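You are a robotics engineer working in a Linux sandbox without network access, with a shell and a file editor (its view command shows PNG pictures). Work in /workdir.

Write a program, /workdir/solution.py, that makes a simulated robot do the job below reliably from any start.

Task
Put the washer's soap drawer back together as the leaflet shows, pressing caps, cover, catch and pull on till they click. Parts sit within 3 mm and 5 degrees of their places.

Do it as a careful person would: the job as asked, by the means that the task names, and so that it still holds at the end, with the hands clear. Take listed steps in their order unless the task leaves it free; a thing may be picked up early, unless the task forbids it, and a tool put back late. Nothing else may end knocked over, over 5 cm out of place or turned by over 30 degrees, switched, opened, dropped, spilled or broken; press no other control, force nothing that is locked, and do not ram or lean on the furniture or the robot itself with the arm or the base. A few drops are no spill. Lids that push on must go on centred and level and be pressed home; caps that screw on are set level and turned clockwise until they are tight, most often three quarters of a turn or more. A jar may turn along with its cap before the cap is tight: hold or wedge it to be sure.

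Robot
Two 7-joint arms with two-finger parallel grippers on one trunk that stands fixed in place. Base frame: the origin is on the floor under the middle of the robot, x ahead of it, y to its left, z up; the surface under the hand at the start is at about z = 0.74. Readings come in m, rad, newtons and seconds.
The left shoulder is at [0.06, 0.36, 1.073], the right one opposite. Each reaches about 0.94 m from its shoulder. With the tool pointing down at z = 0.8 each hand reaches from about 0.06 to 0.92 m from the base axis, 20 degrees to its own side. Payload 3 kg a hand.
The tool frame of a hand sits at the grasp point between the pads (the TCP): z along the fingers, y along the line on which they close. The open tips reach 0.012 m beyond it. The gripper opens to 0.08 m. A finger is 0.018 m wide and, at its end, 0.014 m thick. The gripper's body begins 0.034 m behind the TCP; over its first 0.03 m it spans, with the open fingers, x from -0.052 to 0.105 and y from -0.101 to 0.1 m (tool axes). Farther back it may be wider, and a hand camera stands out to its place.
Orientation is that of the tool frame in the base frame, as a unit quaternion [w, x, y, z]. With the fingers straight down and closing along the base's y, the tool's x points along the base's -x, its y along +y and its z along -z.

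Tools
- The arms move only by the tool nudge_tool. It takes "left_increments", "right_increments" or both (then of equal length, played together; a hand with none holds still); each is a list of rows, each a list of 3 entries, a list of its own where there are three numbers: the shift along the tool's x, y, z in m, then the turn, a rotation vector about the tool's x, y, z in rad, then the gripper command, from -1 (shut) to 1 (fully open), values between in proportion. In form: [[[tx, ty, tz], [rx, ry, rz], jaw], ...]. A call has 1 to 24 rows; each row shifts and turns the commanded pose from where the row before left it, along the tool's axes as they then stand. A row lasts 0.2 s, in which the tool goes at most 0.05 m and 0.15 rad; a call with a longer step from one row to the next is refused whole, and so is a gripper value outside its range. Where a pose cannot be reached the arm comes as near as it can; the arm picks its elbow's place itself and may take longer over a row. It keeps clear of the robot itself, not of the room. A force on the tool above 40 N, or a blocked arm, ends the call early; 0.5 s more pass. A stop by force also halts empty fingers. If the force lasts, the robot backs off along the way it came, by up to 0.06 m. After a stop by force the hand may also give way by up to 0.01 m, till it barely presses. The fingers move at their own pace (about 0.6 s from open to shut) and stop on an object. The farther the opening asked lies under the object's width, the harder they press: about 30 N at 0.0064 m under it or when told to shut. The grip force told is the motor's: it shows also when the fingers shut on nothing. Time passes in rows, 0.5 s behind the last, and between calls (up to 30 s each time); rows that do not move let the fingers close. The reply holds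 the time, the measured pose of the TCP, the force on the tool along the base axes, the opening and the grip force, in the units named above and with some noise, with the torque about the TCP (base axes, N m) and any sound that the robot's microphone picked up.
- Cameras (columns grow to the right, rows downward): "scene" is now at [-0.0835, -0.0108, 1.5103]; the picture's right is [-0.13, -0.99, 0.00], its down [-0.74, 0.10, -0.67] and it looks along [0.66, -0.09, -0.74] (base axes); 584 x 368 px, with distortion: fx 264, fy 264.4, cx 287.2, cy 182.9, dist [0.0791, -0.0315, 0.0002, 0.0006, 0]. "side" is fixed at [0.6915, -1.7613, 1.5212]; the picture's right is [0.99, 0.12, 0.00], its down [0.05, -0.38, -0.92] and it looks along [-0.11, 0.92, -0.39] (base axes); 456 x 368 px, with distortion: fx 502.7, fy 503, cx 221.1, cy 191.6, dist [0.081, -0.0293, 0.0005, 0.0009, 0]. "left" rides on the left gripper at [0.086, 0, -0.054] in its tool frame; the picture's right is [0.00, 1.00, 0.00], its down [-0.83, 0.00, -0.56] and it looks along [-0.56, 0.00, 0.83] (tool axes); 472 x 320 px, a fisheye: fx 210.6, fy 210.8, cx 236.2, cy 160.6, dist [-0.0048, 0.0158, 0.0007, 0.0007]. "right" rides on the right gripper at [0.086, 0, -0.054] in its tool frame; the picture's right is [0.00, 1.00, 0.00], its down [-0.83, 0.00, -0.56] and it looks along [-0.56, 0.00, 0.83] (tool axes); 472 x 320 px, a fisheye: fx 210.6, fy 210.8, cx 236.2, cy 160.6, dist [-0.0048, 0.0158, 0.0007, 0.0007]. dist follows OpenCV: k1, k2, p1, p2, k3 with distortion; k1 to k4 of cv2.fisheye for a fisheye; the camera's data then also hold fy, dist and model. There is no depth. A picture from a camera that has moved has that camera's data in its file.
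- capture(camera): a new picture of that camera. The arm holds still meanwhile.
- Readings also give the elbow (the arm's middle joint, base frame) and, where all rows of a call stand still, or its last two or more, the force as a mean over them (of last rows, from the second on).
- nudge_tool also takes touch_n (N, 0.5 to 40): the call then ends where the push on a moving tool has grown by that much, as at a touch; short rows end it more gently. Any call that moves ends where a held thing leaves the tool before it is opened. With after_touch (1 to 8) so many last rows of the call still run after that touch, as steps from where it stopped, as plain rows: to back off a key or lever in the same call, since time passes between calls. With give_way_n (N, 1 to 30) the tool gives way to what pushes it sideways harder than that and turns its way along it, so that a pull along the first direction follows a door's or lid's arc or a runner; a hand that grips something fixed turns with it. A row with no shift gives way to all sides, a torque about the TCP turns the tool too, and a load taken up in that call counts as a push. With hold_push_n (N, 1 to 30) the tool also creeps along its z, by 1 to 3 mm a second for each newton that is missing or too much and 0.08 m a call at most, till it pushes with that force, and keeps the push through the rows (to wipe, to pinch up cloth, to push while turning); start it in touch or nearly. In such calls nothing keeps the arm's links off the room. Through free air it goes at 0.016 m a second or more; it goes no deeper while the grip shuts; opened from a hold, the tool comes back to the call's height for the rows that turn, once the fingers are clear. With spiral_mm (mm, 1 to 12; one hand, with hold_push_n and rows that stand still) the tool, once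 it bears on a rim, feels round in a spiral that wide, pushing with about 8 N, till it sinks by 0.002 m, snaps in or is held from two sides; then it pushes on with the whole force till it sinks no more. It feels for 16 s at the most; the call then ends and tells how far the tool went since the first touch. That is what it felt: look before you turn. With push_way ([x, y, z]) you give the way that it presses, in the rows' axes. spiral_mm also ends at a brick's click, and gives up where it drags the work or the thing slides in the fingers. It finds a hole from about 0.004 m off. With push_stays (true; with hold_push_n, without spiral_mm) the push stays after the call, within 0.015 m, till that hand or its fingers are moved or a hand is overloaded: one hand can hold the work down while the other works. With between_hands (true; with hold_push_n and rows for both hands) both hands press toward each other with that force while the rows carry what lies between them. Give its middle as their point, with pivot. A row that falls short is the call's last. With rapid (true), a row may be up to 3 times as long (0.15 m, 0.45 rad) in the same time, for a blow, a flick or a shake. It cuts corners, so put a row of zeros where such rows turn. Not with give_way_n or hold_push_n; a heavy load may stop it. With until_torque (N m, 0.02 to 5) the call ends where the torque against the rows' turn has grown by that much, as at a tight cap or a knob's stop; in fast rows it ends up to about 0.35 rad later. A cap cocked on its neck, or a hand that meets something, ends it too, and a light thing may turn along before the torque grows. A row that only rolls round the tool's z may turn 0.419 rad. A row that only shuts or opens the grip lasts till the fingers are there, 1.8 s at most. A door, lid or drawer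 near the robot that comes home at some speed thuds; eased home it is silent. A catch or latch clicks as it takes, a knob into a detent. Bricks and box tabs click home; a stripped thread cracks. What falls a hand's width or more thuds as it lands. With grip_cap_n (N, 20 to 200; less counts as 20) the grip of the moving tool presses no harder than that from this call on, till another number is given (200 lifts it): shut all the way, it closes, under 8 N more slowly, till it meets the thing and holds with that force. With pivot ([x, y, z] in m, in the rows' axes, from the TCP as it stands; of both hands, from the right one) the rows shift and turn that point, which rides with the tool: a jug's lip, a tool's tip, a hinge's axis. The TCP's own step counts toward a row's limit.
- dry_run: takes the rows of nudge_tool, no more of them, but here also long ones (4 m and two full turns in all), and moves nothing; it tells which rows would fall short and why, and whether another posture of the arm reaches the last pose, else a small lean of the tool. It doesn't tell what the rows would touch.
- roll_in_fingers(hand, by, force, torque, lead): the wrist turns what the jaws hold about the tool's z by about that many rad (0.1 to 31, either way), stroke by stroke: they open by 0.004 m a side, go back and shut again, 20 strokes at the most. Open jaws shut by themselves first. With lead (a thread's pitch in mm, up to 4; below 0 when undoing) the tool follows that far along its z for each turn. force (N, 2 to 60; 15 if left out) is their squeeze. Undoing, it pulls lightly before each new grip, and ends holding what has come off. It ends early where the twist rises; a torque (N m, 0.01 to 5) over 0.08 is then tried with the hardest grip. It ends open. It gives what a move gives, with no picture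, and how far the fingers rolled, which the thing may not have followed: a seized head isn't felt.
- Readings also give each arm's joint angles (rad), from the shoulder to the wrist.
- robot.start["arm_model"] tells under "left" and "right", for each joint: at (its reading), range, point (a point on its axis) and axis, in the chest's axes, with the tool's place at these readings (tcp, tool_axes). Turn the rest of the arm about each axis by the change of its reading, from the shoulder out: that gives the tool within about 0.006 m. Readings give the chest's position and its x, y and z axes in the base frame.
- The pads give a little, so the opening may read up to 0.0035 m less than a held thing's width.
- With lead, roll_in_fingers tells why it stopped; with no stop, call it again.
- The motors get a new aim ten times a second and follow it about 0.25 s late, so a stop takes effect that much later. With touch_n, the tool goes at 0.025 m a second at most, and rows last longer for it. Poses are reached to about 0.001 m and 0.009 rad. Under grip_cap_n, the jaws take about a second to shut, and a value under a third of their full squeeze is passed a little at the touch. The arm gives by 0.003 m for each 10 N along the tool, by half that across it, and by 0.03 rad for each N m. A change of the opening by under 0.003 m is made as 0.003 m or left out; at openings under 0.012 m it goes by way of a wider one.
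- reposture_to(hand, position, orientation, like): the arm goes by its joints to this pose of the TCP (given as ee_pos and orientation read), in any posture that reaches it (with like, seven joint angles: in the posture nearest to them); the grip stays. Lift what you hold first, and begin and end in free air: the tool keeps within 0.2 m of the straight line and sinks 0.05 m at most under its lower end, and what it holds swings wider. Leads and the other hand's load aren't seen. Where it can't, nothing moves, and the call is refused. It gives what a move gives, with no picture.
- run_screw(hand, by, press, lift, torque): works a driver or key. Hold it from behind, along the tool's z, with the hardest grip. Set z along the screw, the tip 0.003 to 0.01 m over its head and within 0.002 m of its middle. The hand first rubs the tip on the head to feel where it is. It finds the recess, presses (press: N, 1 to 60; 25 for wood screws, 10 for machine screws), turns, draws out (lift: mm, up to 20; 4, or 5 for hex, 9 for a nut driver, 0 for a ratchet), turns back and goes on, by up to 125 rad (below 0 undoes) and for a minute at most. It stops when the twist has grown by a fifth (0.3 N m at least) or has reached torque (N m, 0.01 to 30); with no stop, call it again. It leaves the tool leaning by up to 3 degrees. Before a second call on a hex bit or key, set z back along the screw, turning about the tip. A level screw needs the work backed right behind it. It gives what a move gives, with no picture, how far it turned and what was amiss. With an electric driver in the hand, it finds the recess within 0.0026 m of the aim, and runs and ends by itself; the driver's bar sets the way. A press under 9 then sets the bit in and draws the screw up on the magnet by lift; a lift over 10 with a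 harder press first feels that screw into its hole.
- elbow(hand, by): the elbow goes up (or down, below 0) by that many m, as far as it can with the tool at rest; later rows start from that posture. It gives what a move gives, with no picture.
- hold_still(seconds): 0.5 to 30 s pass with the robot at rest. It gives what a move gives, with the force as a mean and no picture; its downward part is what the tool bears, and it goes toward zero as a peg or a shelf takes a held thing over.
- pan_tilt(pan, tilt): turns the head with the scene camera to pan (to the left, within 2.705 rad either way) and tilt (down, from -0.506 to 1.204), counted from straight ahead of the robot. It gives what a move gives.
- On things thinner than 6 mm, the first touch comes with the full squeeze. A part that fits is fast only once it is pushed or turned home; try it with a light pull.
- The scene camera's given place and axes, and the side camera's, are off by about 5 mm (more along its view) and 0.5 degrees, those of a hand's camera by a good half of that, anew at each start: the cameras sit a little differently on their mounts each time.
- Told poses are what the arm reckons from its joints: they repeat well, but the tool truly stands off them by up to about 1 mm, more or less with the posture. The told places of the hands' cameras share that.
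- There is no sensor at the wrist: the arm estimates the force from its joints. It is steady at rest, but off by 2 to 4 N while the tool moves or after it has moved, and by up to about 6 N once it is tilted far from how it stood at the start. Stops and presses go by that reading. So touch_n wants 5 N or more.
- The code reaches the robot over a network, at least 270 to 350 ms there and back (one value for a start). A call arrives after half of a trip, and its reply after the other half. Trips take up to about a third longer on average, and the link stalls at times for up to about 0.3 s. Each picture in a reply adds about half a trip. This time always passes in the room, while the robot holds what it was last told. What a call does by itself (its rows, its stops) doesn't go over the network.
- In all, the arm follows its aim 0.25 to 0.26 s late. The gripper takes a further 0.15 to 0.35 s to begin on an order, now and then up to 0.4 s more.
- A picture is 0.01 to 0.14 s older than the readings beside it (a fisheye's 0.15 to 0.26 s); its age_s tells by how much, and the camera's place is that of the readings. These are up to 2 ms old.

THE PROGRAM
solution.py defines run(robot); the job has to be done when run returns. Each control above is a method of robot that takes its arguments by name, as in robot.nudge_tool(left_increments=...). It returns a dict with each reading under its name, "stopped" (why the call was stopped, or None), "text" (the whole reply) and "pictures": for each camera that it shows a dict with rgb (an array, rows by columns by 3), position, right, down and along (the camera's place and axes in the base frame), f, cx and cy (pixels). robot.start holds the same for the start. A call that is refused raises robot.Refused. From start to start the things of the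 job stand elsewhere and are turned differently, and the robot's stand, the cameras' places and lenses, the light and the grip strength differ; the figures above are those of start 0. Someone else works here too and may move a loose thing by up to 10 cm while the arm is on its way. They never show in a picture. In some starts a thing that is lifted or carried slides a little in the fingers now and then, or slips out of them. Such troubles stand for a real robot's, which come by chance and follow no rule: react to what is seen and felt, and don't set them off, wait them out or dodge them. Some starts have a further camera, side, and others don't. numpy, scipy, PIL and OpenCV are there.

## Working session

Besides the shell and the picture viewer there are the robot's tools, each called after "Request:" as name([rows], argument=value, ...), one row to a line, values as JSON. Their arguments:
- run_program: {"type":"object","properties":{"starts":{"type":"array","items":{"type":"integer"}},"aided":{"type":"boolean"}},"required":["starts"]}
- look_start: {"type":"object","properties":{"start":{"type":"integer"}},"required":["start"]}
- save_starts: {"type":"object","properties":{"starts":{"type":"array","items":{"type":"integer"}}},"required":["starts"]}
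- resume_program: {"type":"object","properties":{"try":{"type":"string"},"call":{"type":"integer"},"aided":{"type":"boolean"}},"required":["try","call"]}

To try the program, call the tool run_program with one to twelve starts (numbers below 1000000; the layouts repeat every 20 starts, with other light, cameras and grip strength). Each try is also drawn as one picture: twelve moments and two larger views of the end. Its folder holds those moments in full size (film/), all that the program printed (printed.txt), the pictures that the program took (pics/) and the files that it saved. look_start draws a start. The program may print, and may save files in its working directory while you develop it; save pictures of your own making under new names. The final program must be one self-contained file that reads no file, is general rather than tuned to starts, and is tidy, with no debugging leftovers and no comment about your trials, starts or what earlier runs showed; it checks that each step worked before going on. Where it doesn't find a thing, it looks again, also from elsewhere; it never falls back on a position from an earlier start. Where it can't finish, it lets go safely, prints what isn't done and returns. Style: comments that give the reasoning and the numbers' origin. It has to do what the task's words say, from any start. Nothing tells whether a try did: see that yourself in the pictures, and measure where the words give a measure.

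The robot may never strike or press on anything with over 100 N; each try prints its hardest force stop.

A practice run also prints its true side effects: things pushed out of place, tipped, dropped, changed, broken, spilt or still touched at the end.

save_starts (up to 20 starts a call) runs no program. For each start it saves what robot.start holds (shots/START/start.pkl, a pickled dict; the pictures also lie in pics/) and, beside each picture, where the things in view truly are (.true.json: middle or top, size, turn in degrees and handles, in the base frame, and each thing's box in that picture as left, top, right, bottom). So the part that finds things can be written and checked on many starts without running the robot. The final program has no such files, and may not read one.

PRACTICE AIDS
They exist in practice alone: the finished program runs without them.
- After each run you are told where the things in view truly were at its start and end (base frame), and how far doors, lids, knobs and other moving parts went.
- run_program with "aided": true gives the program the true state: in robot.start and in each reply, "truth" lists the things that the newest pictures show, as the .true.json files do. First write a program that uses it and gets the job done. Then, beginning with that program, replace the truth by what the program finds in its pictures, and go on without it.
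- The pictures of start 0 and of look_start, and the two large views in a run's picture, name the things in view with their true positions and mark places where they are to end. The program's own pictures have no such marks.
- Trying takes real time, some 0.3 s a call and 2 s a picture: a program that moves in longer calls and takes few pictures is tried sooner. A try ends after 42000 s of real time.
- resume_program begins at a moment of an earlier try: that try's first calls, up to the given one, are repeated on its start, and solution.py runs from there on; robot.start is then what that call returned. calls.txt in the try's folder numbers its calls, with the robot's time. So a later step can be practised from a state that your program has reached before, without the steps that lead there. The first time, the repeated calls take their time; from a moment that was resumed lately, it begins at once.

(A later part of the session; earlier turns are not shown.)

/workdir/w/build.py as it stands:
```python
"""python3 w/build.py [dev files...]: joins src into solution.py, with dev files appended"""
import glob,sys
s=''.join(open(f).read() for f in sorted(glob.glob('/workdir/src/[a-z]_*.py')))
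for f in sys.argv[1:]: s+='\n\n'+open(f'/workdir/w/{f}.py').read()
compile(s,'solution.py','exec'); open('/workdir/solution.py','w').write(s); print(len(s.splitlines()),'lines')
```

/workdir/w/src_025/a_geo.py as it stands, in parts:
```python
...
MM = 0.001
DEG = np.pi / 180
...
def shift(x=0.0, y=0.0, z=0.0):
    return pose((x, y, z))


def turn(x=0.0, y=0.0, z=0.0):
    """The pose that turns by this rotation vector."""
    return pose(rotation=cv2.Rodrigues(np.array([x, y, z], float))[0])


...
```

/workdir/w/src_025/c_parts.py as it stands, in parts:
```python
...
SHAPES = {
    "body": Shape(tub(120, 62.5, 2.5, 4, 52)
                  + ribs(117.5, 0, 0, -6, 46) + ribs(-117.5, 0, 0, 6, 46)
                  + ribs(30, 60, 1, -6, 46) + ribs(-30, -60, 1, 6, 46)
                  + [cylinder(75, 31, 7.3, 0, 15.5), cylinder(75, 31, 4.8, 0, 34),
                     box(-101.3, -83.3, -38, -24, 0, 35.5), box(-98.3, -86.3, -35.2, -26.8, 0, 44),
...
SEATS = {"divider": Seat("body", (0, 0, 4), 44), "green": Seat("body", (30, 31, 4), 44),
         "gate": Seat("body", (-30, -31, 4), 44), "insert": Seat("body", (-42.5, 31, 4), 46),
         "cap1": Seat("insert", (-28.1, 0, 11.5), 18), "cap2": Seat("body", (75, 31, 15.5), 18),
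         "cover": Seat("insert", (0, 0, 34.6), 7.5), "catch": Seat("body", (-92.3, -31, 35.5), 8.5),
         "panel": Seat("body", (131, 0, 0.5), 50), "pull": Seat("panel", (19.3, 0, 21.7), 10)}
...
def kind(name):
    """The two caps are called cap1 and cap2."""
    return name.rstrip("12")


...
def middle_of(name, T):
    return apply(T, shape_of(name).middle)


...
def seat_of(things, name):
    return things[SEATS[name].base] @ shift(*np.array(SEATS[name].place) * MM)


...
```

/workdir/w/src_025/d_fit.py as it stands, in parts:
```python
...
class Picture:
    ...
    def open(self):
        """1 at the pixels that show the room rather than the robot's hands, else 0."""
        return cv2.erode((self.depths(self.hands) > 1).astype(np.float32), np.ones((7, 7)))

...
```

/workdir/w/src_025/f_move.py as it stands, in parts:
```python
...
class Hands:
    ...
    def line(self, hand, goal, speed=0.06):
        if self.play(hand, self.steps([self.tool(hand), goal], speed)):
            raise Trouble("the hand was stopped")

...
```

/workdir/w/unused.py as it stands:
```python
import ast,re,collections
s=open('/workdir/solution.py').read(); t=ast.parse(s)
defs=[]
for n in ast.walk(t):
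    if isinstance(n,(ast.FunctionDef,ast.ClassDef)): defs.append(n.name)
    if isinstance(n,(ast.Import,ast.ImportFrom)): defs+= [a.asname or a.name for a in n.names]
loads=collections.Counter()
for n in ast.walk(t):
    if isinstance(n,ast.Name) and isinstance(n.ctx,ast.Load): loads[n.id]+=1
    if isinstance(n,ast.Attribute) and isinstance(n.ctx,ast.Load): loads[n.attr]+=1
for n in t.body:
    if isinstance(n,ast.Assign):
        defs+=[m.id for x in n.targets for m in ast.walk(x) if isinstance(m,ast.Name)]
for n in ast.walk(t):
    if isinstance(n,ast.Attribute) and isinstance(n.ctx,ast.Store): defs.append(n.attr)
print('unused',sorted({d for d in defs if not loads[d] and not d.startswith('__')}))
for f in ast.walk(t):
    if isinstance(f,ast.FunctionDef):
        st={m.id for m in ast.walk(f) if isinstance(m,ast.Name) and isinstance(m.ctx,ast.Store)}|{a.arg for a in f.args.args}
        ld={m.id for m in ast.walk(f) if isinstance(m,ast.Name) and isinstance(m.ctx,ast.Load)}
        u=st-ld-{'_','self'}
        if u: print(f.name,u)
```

```bash
cd /workdir; python3 w/build.py && python3 w/unused.py; awk 'length>120 {print FILENAME": "FNR": "length}' solution.py; rm -rf w/src_025; cp -r src w/src_025; cp solution.py w/solution_025.py; md5sum solution.py; tail -12 solution.py
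```

```text
2337 lines
unused ['run']
36e98e6a255ec78224e2556c78037c05  solution.py


def run(robot):
    job = Job(robot)
    try:
        for name in SEATS:
            if not job.fit_part(name):
                break           # the later parts would shut this one out
    finally:
        left = [name for name in SEATS if name not in job.eyes.fitted]
        print(f"Not fitted: {', '.join(left)}." if left else "The drawer is together.")
        job.finish()
```

Request:
run_program(starts=[310,311,312,313,314,315,316,317,318,319])

```text
start 310: the program ran to its end; ended at 1224 s after 692 calls; force stops 0; side effects: none; picture: runs/025_start310/film.png
truly, at the start (base frame, m): white dispenser body middle [0.494, 0.137, 0.766], turned -76.0 degrees; long grey divider middle [0.753, 0.421, 0.768], turned -141.0 degrees; short green divider middle [0.638, 0.424, 0.772], turned -1.0 degrees; orange liquid gate middle [0.637, 0.303, 0.776], turned -1.0 degrees; light blue softener insert middle [0.55, -0.453, 0.761], turned -57.0 degrees; white front panel middle [0.515, -0.178, 0.775], turned 20.0 degrees; purple siphon cap middle [0.799, 0.178, 0.749], turned -171.0 degrees; purple siphon cap middle [0.802, 0.22, 0.749], turned 83.0 degrees; light blue softener cover middle [0.769, -0.3, 0.753], turned -150.0 degrees; red release catch middle [0.623, -0.033, 0.751], turned -124.0 degrees; silver drawer pull middle [0.657, 0.185, 0.75], turned -63.0 degrees; wooden drying rack middle [0.673, 0.363, 0.751], turned -91.0 degrees
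truly, at the end (base frame, m): white dispenser body middle [0.466, 0.093, 0.766], turned -75.0 degrees; long grey divider middle [0.465, 0.098, 0.767], turned 105.0 degrees; short green divider middle [0.502, 0.076, 0.77], turned -75.0 degrees; orange liquid gate middle [0.427, 0.119, 0.774], turned -75.0 degrees; light blue softener insert middle [0.484, 0.148, 0.765], turned -75.0 degrees; white front panel middle [0.501, -0.037, 0.776], turned -75.0 degrees; purple siphon cap middle [0.514, 0.033, 0.77], turned 32.0 degrees; light blue softener cover middle [0.484, 0.148, 0.792], turned -75.0 degrees; red release catch middle [0.411, 0.179, 0.787], turned -74.0 degrees; silver drawer pull middle [0.504, -0.047, 0.773], turned 105.0 degrees; wooden drying rack middle [0.673, 0.363, 0.751], turned -91.0 degrees
The drawer is together.

start 311: the program ran to its end; ended at 1433 s after 793 calls; force stops 0; side effects: none; picture: runs/025_start311/film.png
truly, at the start (base frame, m): white dispenser body middle [0.589, -0.01, 0.766], turned -70.0 degrees; long grey divider middle [0.777, 0.266, 0.763], turned 58.0 degrees; short green divider middle [0.659, 0.436, 0.772], turned -11.0 degrees; orange liquid gate middle [0.637, 0.318, 0.776], turned -11.0 degrees; light blue softener insert middle [0.575, -0.246, 0.761], turned 115.0 degrees; white front panel middle [0.509, -0.398, 0.775], turned 91.0 degrees; purple siphon cap middle [0.737, 0.044, 0.749], turned -48.0 degrees; purple siphon cap middle [0.722, 0.112, 0.749], turned 0.0 degrees; light blue softener cover middle [0.784, -0.142, 0.753], turned -98.0 degrees; red release catch middle [0.786, 0.046, 0.751], turned 113.0 degrees; silver drawer pull middle [0.902, -0.342, 0.75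], turned 177.0 degrees; wooden drying rack middle [0.682, 0.37, 0.751], turned -101.0 degrees
truly, at the end (base frame, m): white dispenser body middle [0.592, -0.009, 0.766], turned -70.0 degrees; long grey divider middle [0.591, -0.005, 0.767], turned -70.0 degrees; short green divider middle [0.63, -0.022, 0.77], turned 111.0 degrees; orange liquid gate middle [0.551, 0.012, 0.774], turned 110.0 degrees; light blue softener insert middle [0.605, 0.046, 0.765], turned -70.0 degrees; white front panel middle [0.639, -0.136, 0.776], turned -70.0 degrees; purple siphon cap middle [0.646, -0.064, 0.77], turned -146.0 degrees; light blue softener cover middle [0.605, 0.046, 0.792], turned -70.0 degrees; red release catch middle [0.53, 0.071, 0.787], turned 111.0 degrees; silver drawer pull middle [0.642, -0.145, 0.773], turned 111.0 degrees; wooden drying rack middle [0.68, 0.371, 0.751], turned -100.0 degrees
The drawer is together.

start 312: the program ran to its end; ended at 1002 s after 553 calls; force stops 0; side effects: none; picture: runs/025_start312/film.png
truly, at the start (base frame, m): white dispenser body middle [0.549, -0.052, 0.766], turned 13.0 degrees; long grey divider middle [0.741, -0.071, 0.763], turned 86.0 degrees; short green divider middle [0.657, 0.313, 0.772], turned -1.0 degrees; orange liquid gate middle [0.654, 0.193, 0.776], turned -1.0 degrees; light blue softener insert middle [0.54, -0.194, 0.761], turned 180.0 degrees; white front panel middle [0.521, -0.479, 0.775], turned 136.0 degrees; purple siphon cap middle [0.762, 0.106, 0.749], turned -76.0 degrees; purple siphon cap middle [0.498, -0.262, 0.749], turned -29.0 degrees; light blue softener cover middle [0.633, -0.335, 0.753], turned -165.0 degrees; red release catch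 middle [0.695, -0.249, 0.751], turned 143.0 degrees; silver drawer pull middle [0.46, -0.345, 0.75], turned 35.0 degrees; wooden drying rack middle [0.69, 0.252, 0.751], turned -91.0 degrees
truly, at the end (base frame, m): white dispenser body middle [0.552, -0.052, 0.766], turned 13.0 degrees; long grey divider middle [0.548, -0.053, 0.767], turned 12.0 degrees; short green divider middle [0.57, -0.016, 0.77], turned -167.0 degrees; orange liquid gate middle [0.525, -0.089, 0.774], turned 13.0 degrees; light blue softener insert middle [0.499, -0.032, 0.765], turned 13.0 degrees; white front panel middle [0.684, -0.022, 0.776], turned 13.0 degrees; purple siphon cap middle [0.472, -0.038, 0.769], turned -25.0 degrees; purple siphon cap middle [0.614, -0.006, 0.77], turned 77.0 degrees; light blue softener cover middle [0.499, -0.032, 0.792], turned -167.0 degrees; red release catch middle [0.464, -0.103, 0.787], turned 13.0 degrees; silver drawer pull middle [0.694, -0.02, 0.773], turned -167.0 degrees
The drawer is together.

start 313: the program ran to its end; ended at 1049 s after 601 calls; force stops 0; side effects: none; picture: runs/025_start313/film.png
truly, at the start (base frame, m): white dispenser body middle [0.52, -0.105, 0.766], turned -93.0 degrees; long grey divider middle [0.714, 0.292, 0.769], turned -93.0 degrees; short green divider middle [0.646, 0.355, 0.772], turned -3.0 degrees; orange liquid gate middle [0.641, 0.235, 0.776], turned -3.0 degrees; light blue softener insert middle [0.494, -0.336, 0.761], turned 104.0 degrees; white front panel middle [0.686, -0.551, 0.775], turned -152.0 degrees; purple siphon cap middle [0.517, 0.14, 0.749], turned 111.0 degrees; purple siphon cap middle [0.724, 0.143, 0.749], turned 110.0 degrees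; light blue softener cover middle [0.649, -0.295, 0.753], turned 14.0 degrees; red release catch middle [0.666, -0.166, 0.751], turned 68.0 degrees; silver drawer pull middle [0.717, 0.041, 0.75], turned 117.0 degrees; wooden drying rack middle [0.679, 0.293, 0.751], turned -93.0 degrees
truly, at the end (base frame, m): white dispenser body middle [0.522, -0.107, 0.766], turned -94.0 degrees; long grey divider middle [0.522, -0.102, 0.767], turned 86.0 degrees; short green divider middle [0.551, -0.134, 0.77], turned 87.0 degrees; orange liquid gate middle [0.494, -0.07, 0.774], turned -93.0 degrees; light blue softener insert middle [0.554, -0.061, 0.765], turned -94.0 degrees; white front panel middle [0.514, -0.242, 0.776], turned -94.0 degrees; purple siphon cap middle [0.556, -0.033, 0.769], turned -22.0 degrees; purple siphon cap middle [0.549, -0.179, 0.77], turned -54.0 degrees; light blue softener cover middle [0.554, -0.061, 0.792], turned 87.0 degrees; red release catch middle [0.497, -0.008, 0.787], turned 87.0 degrees; silver drawer pull middle [0.514, -0.252, 0.773], turned -94.0 degrees
The drawer is together.

start 314: the program ran to its end; ended at 1301 s after 730 calls; force stops 0; side effects: none; picture: runs/025_start314/film.png
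truly, at the start (base frame, m): white dispenser body middle [0.573, -0.036, 0.766], turned 71.0 degrees; long grey divider middle [0.669, 0.38, 0.769], turned 89.0 degrees; short green divider middle [0.588, 0.366, 0.772], turned -4.0 degrees; orange liquid gate middle [0.58, 0.246, 0.776], turned -4.0 degrees; light blue softener insert middle [0.51, -0.281, 0.761], turned 0.0 degrees; white front panel middle [0.604, -0.604, 0.775], turned -60.0 degrees; purple siphon cap middle [0.703, -0.029, 0.749], turned 99.0 degrees; purple siphon cap middle [0.865, 0.286, 0.749], turned -162.0 degrees; light blue softener cover middle [0.856, -0.35, 0.753], turned 136.0 degrees; red release catch middle [0.74, 0.089, 0.751], turned 145.0 degrees; silver drawer pull middle [0.562, -0.487, 0.75], turned 58.0 degrees; wooden drying rack middle [0.619, 0.303, 0.751], turned -94.0 degrees; leaflet middle [0.912, -0.045, 0.873], turned -81.0 degrees
truly, at the end (base frame, m): white dispenser body middle [0.574, -0.036, 0.766], turned 70.0 degrees; long grey divider middle [0.573, -0.04, 0.767], turned -110.0 degrees; short green divider middle [0.554, -0.002, 0.77], turned -110.0 degrees; orange liquid gate middle [0.591, -0.079, 0.774], turned 70.0 degrees; white front panel middle [0.619, 0.091, 0.776], turned 70.0 degrees; purple siphon cap middle [0.569, 0.041, 0.77], turned 48.0 degrees; light blue softener cover middle [0.53, -0.071, 0.792], turned -110.0 degrees; red release catch middle [0.571, -0.138, 0.787], turned 70.0 degrees; silver drawer pull middle [0.623, 0.101, 0.773], turned 70.0 degrees; wooden drying rack middle [0.619, 0.303, 0.751], turned -94.0 degrees
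The drawer is together.

start 315: the program ran to its end; ended at 1281 s after 755 calls; force stops 0; side effects: none; picture: runs/025_start315/film.png
truly, at the start (base frame, m): white dispenser body middle [0.573, -0.079, 0.766], turned -172.0 degrees; long grey divider middle [0.77, 0.263, 0.767], turned 180.0 degrees; short green divider middle [0.651, 0.376, 0.772], turned -17.0 degrees; orange liquid gate middle [0.615, 0.261, 0.776], turned -17.0 degrees; light blue softener insert middle [0.7, -0.369, 0.761], turned 57.0 degrees; white front panel middle [0.547, -0.482, 0.775], turned -59.0 degrees; purple siphon cap middle [0.762, 0.078, 0.749], turned 88.0 degrees; purple siphon cap middle [0.818, 0.044, 0.749], turned 4.0 degrees; light blue softener cover middle [0.835, -0.435, 0.753], turned -98.0 degrees; red release catch middle [0.615, -0.218, 0.751], turned 96.0 degrees; silver drawer pull middle [0.835, -0.148, 0.75], turned -9.0 degrees; wooden drying rack middle [0.667, 0.308, 0.751], turned -107.0 degrees
truly, at the end (base frame, m): white dispenser body middle [0.575, -0.079, 0.766], turned -172.0 degrees; long grey divider middle [0.58, -0.078, 0.767], turned 8.0 degrees; short green divider middle [0.555, -0.113, 0.77], turned -172.0 degrees; orange liquid gate middle [0.605, -0.043, 0.774], turned -172.0 degrees; light blue softener insert middle [0.627, -0.102, 0.765], turned -171.0 degrees; white front panel middle [0.441, -0.098, 0.776], turned -172.0 degrees; purple siphon cap middle [0.51, -0.119, 0.77], turned -99.0 degrees; light blue softener cover middle [0.627, -0.102, 0.792], turned 9.0 degrees; red release catch middle [0.666, -0.034, 0.787], turned -171.0 degrees; silver drawer pull middle [0.431, -0.099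, 0.773], turned 8.0 degrees
The drawer is together.

start 316: the program ran to its end; ended at 1153 s after 674 calls; force stops 0; side effects: none; picture: runs/025_start316/film.png
truly, at the start (base frame, m): white dispenser body middle [0.504, -0.137, 0.766], turned -126.0 degrees; long grey divider middle [0.757, 0.127, 0.769], turned -121.0 degrees; short green divider middle [0.728, 0.214, 0.772], turned -31.0 degrees; orange liquid gate middle [0.666, 0.111, 0.776], turned -31.0 degrees; light blue softener insert middle [0.487, -0.355, 0.761], turned 144.0 degrees; white front panel middle [0.772, -0.644, 0.775], turned 49.0 degrees; purple siphon cap middle [0.686, -0.091, 0.749], turned 32.0 degrees; purple siphon cap middle [0.69, -0.252, 0.749], turned 106.0 degrees; light blue softener cover middle [0.667, -0.433, 0.753], turned -121.0 degrees; red release catch middle [0.542, 0.105, 0.751], turned 177.0 degrees; silver drawer pull middle [0.746, -0.28, 0.75], turned -175.0 degrees
truly, at the end (base frame, m): white dispenser body middle [0.504, -0.139, 0.766], turned -126.0 degrees; long grey divider middle [0.507, -0.134, 0.767], turned 54.0 degrees; short green divider middle [0.515, -0.178, 0.77], turned 54.0 degrees; orange liquid gate middle [0.5, -0.093, 0.774], turned 55.0 degrees; light blue softener insert middle [0.555, -0.118, 0.765], turned -126.0 degrees; white front panel middle [0.425, -0.249, 0.776], turned -126.0 degrees; purple siphon cap middle [0.488, -0.214, 0.77], turned 135.0 degrees; purple siphon cap middle [0.571, -0.095, 0.769], turned 128.0 degrees; light blue softener cover middle [0.555, -0.118, 0.792], turned -125.0 degrees; red release catch middle [0.535, -0.042, 0.787], turned 53.0 degrees; silver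 drawer pull middle [0.419, -0.257, 0.773], turned -126.0 degrees
The drawer is together.

start 317: the program ran to its end; ended at 1251 s after 705 calls; force stops 0; side effects: none; picture: runs/025_start317/film.png
truly, at the start (base frame, m): white dispenser body middle [0.526, 0.02, 0.766], turned 108.0 degrees; long grey divider middle [0.538, 0.457, 0.763], turned 93.0 degrees; short green divider middle [0.664, 0.428, 0.772], turned 10.0 degrees; orange liquid gate middle [0.685, 0.31, 0.776], turned 10.0 degrees; light blue softener insert middle [0.589, -0.244, 0.761], turned -118.0 degrees; white front panel middle [0.646, -0.458, 0.775], turned -166.0 degrees; purple siphon cap middle [0.69, -0.001, 0.749], turned 167.0 degrees; purple siphon cap middle [0.759, 0.178, 0.749], turned -162.0 degrees; light blue softener cover middle [0.817, -0.32, 0.753], turned 35.0 degrees; red release catch middle [0.711, -0.262, 0.751], turned 121.0 degrees; silver drawer pull middle [0.759, -0.095, 0.75], turned -34.0 degrees; wooden drying rack middle [0.709, 0.375, 0.751], turned -80.0 degrees
truly, at the end (base frame, m): white dispenser body middle [0.524, 0.023, 0.766], turned 108.0 degrees; long grey divider middle [0.525, 0.02, 0.767], turned -72.0 degrees; short green divider middle [0.487, 0.038, 0.77], turned 108.0 degrees; orange liquid gate middle [0.564, 0.0, 0.774], turned 108.0 degrees; light blue softener insert middle [0.509, -0.03, 0.765], turned 108.0 degrees; white front panel middle [0.483, 0.152, 0.776], turned 108.0 degrees; purple siphon cap middle [0.473, 0.081, 0.77], turned -26.0 degrees; purple siphon cap middle [0.518, -0.056, 0.769], turned 101.0 degrees; light blue softener cover middle [0.509, -0.03, 0.792], turned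 108.0 degrees; red release catch middle [0.582, -0.059, 0.787], turned 108.0 degrees; silver drawer pull middle [0.48, 0.162, 0.773], turned -73.0 degrees; wooden drying rack middle [0.709, 0.375, 0.751], turned -80.0 degrees
The drawer is together.

start 318: the program ran to its end; ended at 1097 s after 624 calls; force stops 0; side effects: none; picture: runs/025_start318/film.png
truly, at the start (base frame, m): white dispenser body middle [0.601, 0.029, 0.766], turned -88.0 degrees; long grey divider middle [0.76, 0.272, 0.769], turned -100.0 degrees; short green divider middle [0.689, 0.378, 0.772], turned 7.0 degrees; orange liquid gate middle [0.704, 0.259, 0.776], turned 7.0 degrees; light blue softener insert middle [0.743, 0.026, 0.761], turned 104.0 degrees; white front panel middle [0.637, -0.428, 0.775], turned -150.0 degrees; purple siphon cap middle [0.527, 0.208, 0.749], turned -131.0 degrees; purple siphon cap middle [0.485, 0.04, 0.749], turned -91.0 degrees; light blue softener cover middle [0.617, -0.158, 0.753], turned 176.0 degrees; red release catch middle [0.455, -0.125, 0.751], turned 66.0 degrees; silver drawer pull middle [0.778, -0.121, 0.75], turned 88.0 degrees; wooden drying rack middle [0.731, 0.323, 0.751], turned -83.0 degrees
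truly, at the end (base frame, m): white dispenser body middle [0.603, 0.029, 0.766], turned -87.0 degrees; long grey divider middle [0.604, 0.033, 0.767], turned 93.0 degrees; short green divider middle [0.635, 0.004, 0.77], turned -87.0 degrees; orange liquid gate middle [0.571, 0.062, 0.774], turned -88.0 degrees; light blue softener insert middle [0.633, 0.078, 0.765], turned -87.0 degrees; white front panel middle [0.61, -0.106, 0.776], turned -87.0 degrees; purple siphon cap middle [0.637, -0.04, 0.77], turned -118.0 degrees; light blue softener cover middle [0.633, 0.078, 0.792], turned 93.0 degrees; red release catch middle [0.568, 0.124, 0.787], turned 93.0 degrees; silver drawer pull middle [0.61, -0.116, 0.773], turned -88.0 degrees
The drawer is together.

start 319: the program ran to its end; ended at 1012 s after 595 calls; force stops 0; side effects: none; picture: runs/025_start319/film.png
truly, at the start (base frame, m): white dispenser body middle [0.52, 0.016, 0.766], turned 50.0 degrees; long grey divider middle [0.723, 0.469, 0.763], turned -39.0 degrees; short green divider middle [0.508, 0.358, 0.772], turned 3.0 degrees; orange liquid gate middle [0.514, 0.238, 0.776], turned 3.0 degrees; light blue softener insert middle [0.602, -0.308, 0.761], turned 109.0 degrees; white front panel middle [0.64, -0.438, 0.775], turned -87.0 degrees; purple siphon cap middle [0.763, 0.084, 0.749], turned -117.0 degrees; purple siphon cap middle [0.787, -0.113, 0.749], turned 37.0 degrees; light blue softener cover middle [0.732, -0.3, 0.753], turned 61.0 degrees; red release catch middle [0.775, -0.177, 0.751], turned -95.0 degrees; silver drawer pull middle [0.752, 0.145, 0.75], turned 88.0 degrees; wooden drying rack middle [0.546, 0.3, 0.751], turned -87.0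 degrees; leaflet middle [0.948, -0.031, 0.873], turned -97.0 degrees
truly, at the end (base frame, m): white dispenser body middle [0.518, 0.014, 0.766], turned 50.0 degrees; long grey divider middle [0.516, 0.011, 0.767], turned -130.0 degrees; short green divider middle [0.511, 0.053, 0.77], turned 51.0 degrees; orange liquid gate middle [0.519, -0.032, 0.774], turned 49.0 degrees; light blue softener insert middle [0.465, -0.002, 0.765], turned 50.0 degrees; white front panel middle [0.606, 0.117, 0.776], turned 50.0 degrees; purple siphon cap middle [0.54, 0.088, 0.77], turned -3.0 degrees; purple siphon cap middle [0.447, -0.024, 0.769], turned 60.0 degrees; light blue softener cover middle [0.465, -0.002, 0.792], turned 50.0 degrees; red release catch middle [0.48, -0.079, 0.787], turned -130.0 degrees; silver drawer pull middle [0.612, 0.125, 0.773], turned 50.0 degrees; wooden drying rack middle [0.546, 0.3, 0.751], turned -87.0 degrees
The drawer is together.
```

```bash
cd /workdir; cat > w/tol.py <<'EOF'
"""true end poses (mm, degrees) against the seats; the body's pose is rounded, so it is refined within its rounding"""
exec(open('/workdir/w/lib.py').read())
K=dict(b='body',d='divider',g='green',t='gate',i='insert',p='panel',c='cap',v='cover',k='catch',u='pull')
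def check(line):
    s,*items=line.split(); P=[(K[w[0]],*map(float,w[1:].split(','))) for w in items]; _,bx,by,bz,byaw=P[0]; best=None
    for dx,dy,da in product((-.5,0,.5),(-.5,0,.5),(-.5,-.25,0,.25,.5)):
        th={'body':shift((bx+dx)*MM,(by+dy)*MM,0.74)@turn(z=(byaw+da)*DEG)@shift(*-SHAPES['body'].middle[:2])}
        for n in SEATS: th[n]=seat_of(th,n)
        rows=[]
        for n,x,y,z,a in P[1:]:
            d=min(np.linalg.norm(middle_of(m,th[m])/MM-(x,y,z)) for m in SEATS if kind(m)==n)
            off=(a-byaw+180)%360-180 if n in('insert','panel') else (a-byaw+90)%180-90
            rows.append((d,0 if n=='cap' else abs(off),n))
        if best is None or sum(r[0]**2 for r in rows)<sum(r[0]**2 for r in best): best=rows
    print(s,len(best),'parts; worst %.1f mm (%s), %.0f deg'%(max(best)[0],max(best)[2],max(r[1] for r in best)))
for l in sys.stdin:
    if l.strip(): check(l)
EOF
python3 w/tol.py <<'EOF'
310 b466,93,766,-75 d465,98,767,105 g502,76,770,-75 t427,119,774,-75 i484,148,765,-75 p501,-37,776,-75 c514,33,770,0 v484,148,792,-75 k411,179,787,-74 u504,-47,773,105
311 b592,-9,766,-70 d591,-5,767,-70 g630,-22,770,111 t551,12,774,110 i605,46,765,-70 p639,-136,776,-70 c646,-64,770,0 v605,46,792,-70 k530,71,787,111 u642,-145,773,111
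312 b552,-52,766,13 d548,-53,767,12 g570,-16,770,-167 t525,-89,774,13 i499,-32,765,13 p684,-22,776,13 c472,-38,769,0 c614,-6,770,0 v499,-32,792,-167 k464,-103,787,13 u694,-20,773,-167
313 b522,-107,766,-94 d522,-102,767,86 g551,-134,770,87 t494,-70,774,-93 i554,-61,765,-94 p514,-242,776,-94 c556,-33,769,0 c549,-179,770,0 v554,-61,792,87 k497,-8,787,87 u514,-252,773,-94
314 b574,-36,766,70 d573,-40,767,-110 g554,-2,770,-110 t591,-79,774,70 p619,91,776,70 c569,41,770,0 v530,-71,792,-110 k571,-138,787,70 u623,101,773,70
315 b575,-79,766,-172 d580,-78,767,8 g555,-113,770,-172 t605,-43,774,-172 i627,-102,765,-171 p441,-98,776,-172 c510,-119,770,0 v627,-102,792,9 k666,-34,787,-171 u431,-99,773,8
316 b504,-139,766,-126 d507,-134,767,54 g515,-178,770,54 t500,-93,774,55 i555,-118,765,-126 p425,-249,776,-126 c488,-214,770,0 c571,-95,769,0 v555,-118,792,-125 k535,-42,787,53 u419,-257,773,-126
317 b524,23,766,108 d525,20,767,-72 g487,38,770,108 t564,0,774,108 i509,-30,765,108 p483,152,776,108 c473,81,770,0 c518,-56,769,0 v509,-30,792,108 k582,-59,787,108 u480,162,773,-73
318 b603,29,766,-87 d604,33,767,93 g635,4,770,-87 t571,62,774,-88 i633,78,765,-87 p610,-106,776,-87 c637,-40,770,0 v633,78,792,93 k568,124,787,93 u610,-116,773,-88
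319 b518,14,766,50 d516,11,767,-130 g511,53,770,51 t519,-32,774,49 i465,-2,765,50 p606,117,776,50 c540,88,770,0 c447,-24,769,0 v465,-2,792,50 k480,-79,787,-130 u612,125,773,50
EOF
```

```text
310 9 parts; worst 1.2 mm (cover), 1 deg
311 9 parts; worst 1.2 mm (cap), 1 deg
312 10 parts; worst 1.1 mm (cap), 1 deg
313 10 parts; worst 1.6 mm (pull), 1 deg
314 8 parts; worst 1.3 mm (cap), 0 deg
315 9 parts; worst 1.1 mm (cap), 1 deg
316 10 parts; worst 1.8 mm (gate), 1 deg
317 10 parts; worst 1.6 mm (cap), 1 deg
318 9 parts; worst 1.2 mm (cap), 1 deg
319 10 parts; worst 1.1 mm (cap), 1 deg
```

View /workdir/runs/025_start310/film.png

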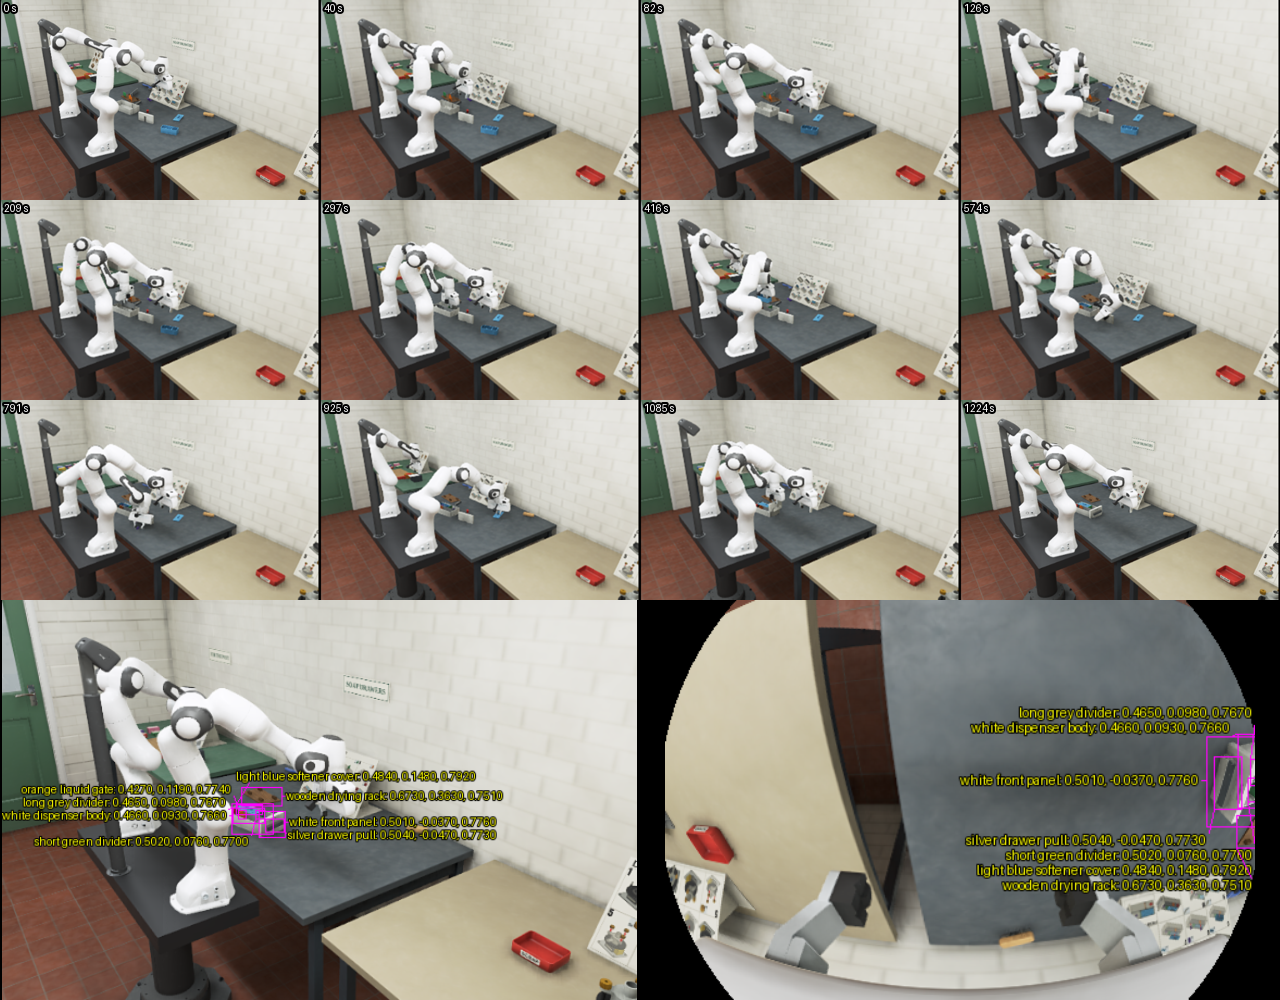

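```bash
cd /workdir; md5sum solution.py; wc -l solution.py; ls; ls tries 2>/dev/null | tail -20
```

```text
36e98e6a255ec78224e2556c78037c05  solution.py
2337 solution.py
pics
runs
shots
solution.py
src
start0
w
```

```bash
cd /workdir; ls runs | tail -15; ls runs/025* | head -40; cat w/tol.py | head -80
```

```text
024_start231
024_start233
024_start236
024_start237
024_start239
025_start310
025_start311
025_start312
025_start313
025_start314
025_start315
025_start316
025_start317
025_start318
025_start319
runs/025_start310:
calls.txt
film
film.png
pics
printed.txt
solution.py

runs/025_start311:
calls.txt
film
film.png
pics
printed.txt
solution.py

runs/025_start312:
calls.txt
film
film.png
pics
printed.txt
solution.py

runs/025_start313:
calls.txt
film
film.png
pics
printed.txt
solution.py

runs/025_start314:
calls.txt
film
film.png
pics
printed.txt
solution.py

"""true end poses (mm, degrees) against the seats; the body's pose is rounded, so it is refined within its rounding"""
exec(open('/workdir/w/lib.py').read())
K=dict(b='body',d='divider',g='green',t='gate',i='insert',p='panel',c='cap',v='cover',k='catch',u='pull')
def check(line):
    s,*items=line.split(); P=[(K[w[0]],*map(float,w[1:].split(','))) for w in items]; _,bx,by,bz,byaw=P[0]; best=None
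    for dx,dy,da in product((-.5,0,.5),(-.5,0,.5),(-.5,-.25,0,.25,.5)):
        th={'body':shift((bx+dx)*MM,(by+dy)*MM,0.74)@turn(z=(byaw+da)*DEG)@shift(*-SHAPES['body'].middle[:2])}
        for n in SEATS: th[n]=seat_of(th,n)
        rows=[]
        for n,x,y,z,a in P[1:]:
            d=min(np.linalg.norm(middle_of(m,th[m])/MM-(x,y,z)) for m in SEATS if kind(m)==n)
            off=(a-byaw+180)%360-180 if n in('insert','panel') else (a-byaw+90)%180-90
            rows.append((d,0 if n=='cap' else abs(off),n))
        if best is None or sum(r[0]**2 for r in rows)<sum(r[0]**2 for r in best): best=rows
    print(s,len(best),'parts; worst %.1f mm (%s), %.0f deg'%(max(best)[0],max(best)[2],max(r[1] for r in best)))
for l in sys.stdin:
    if l.strip(): check(l)
```

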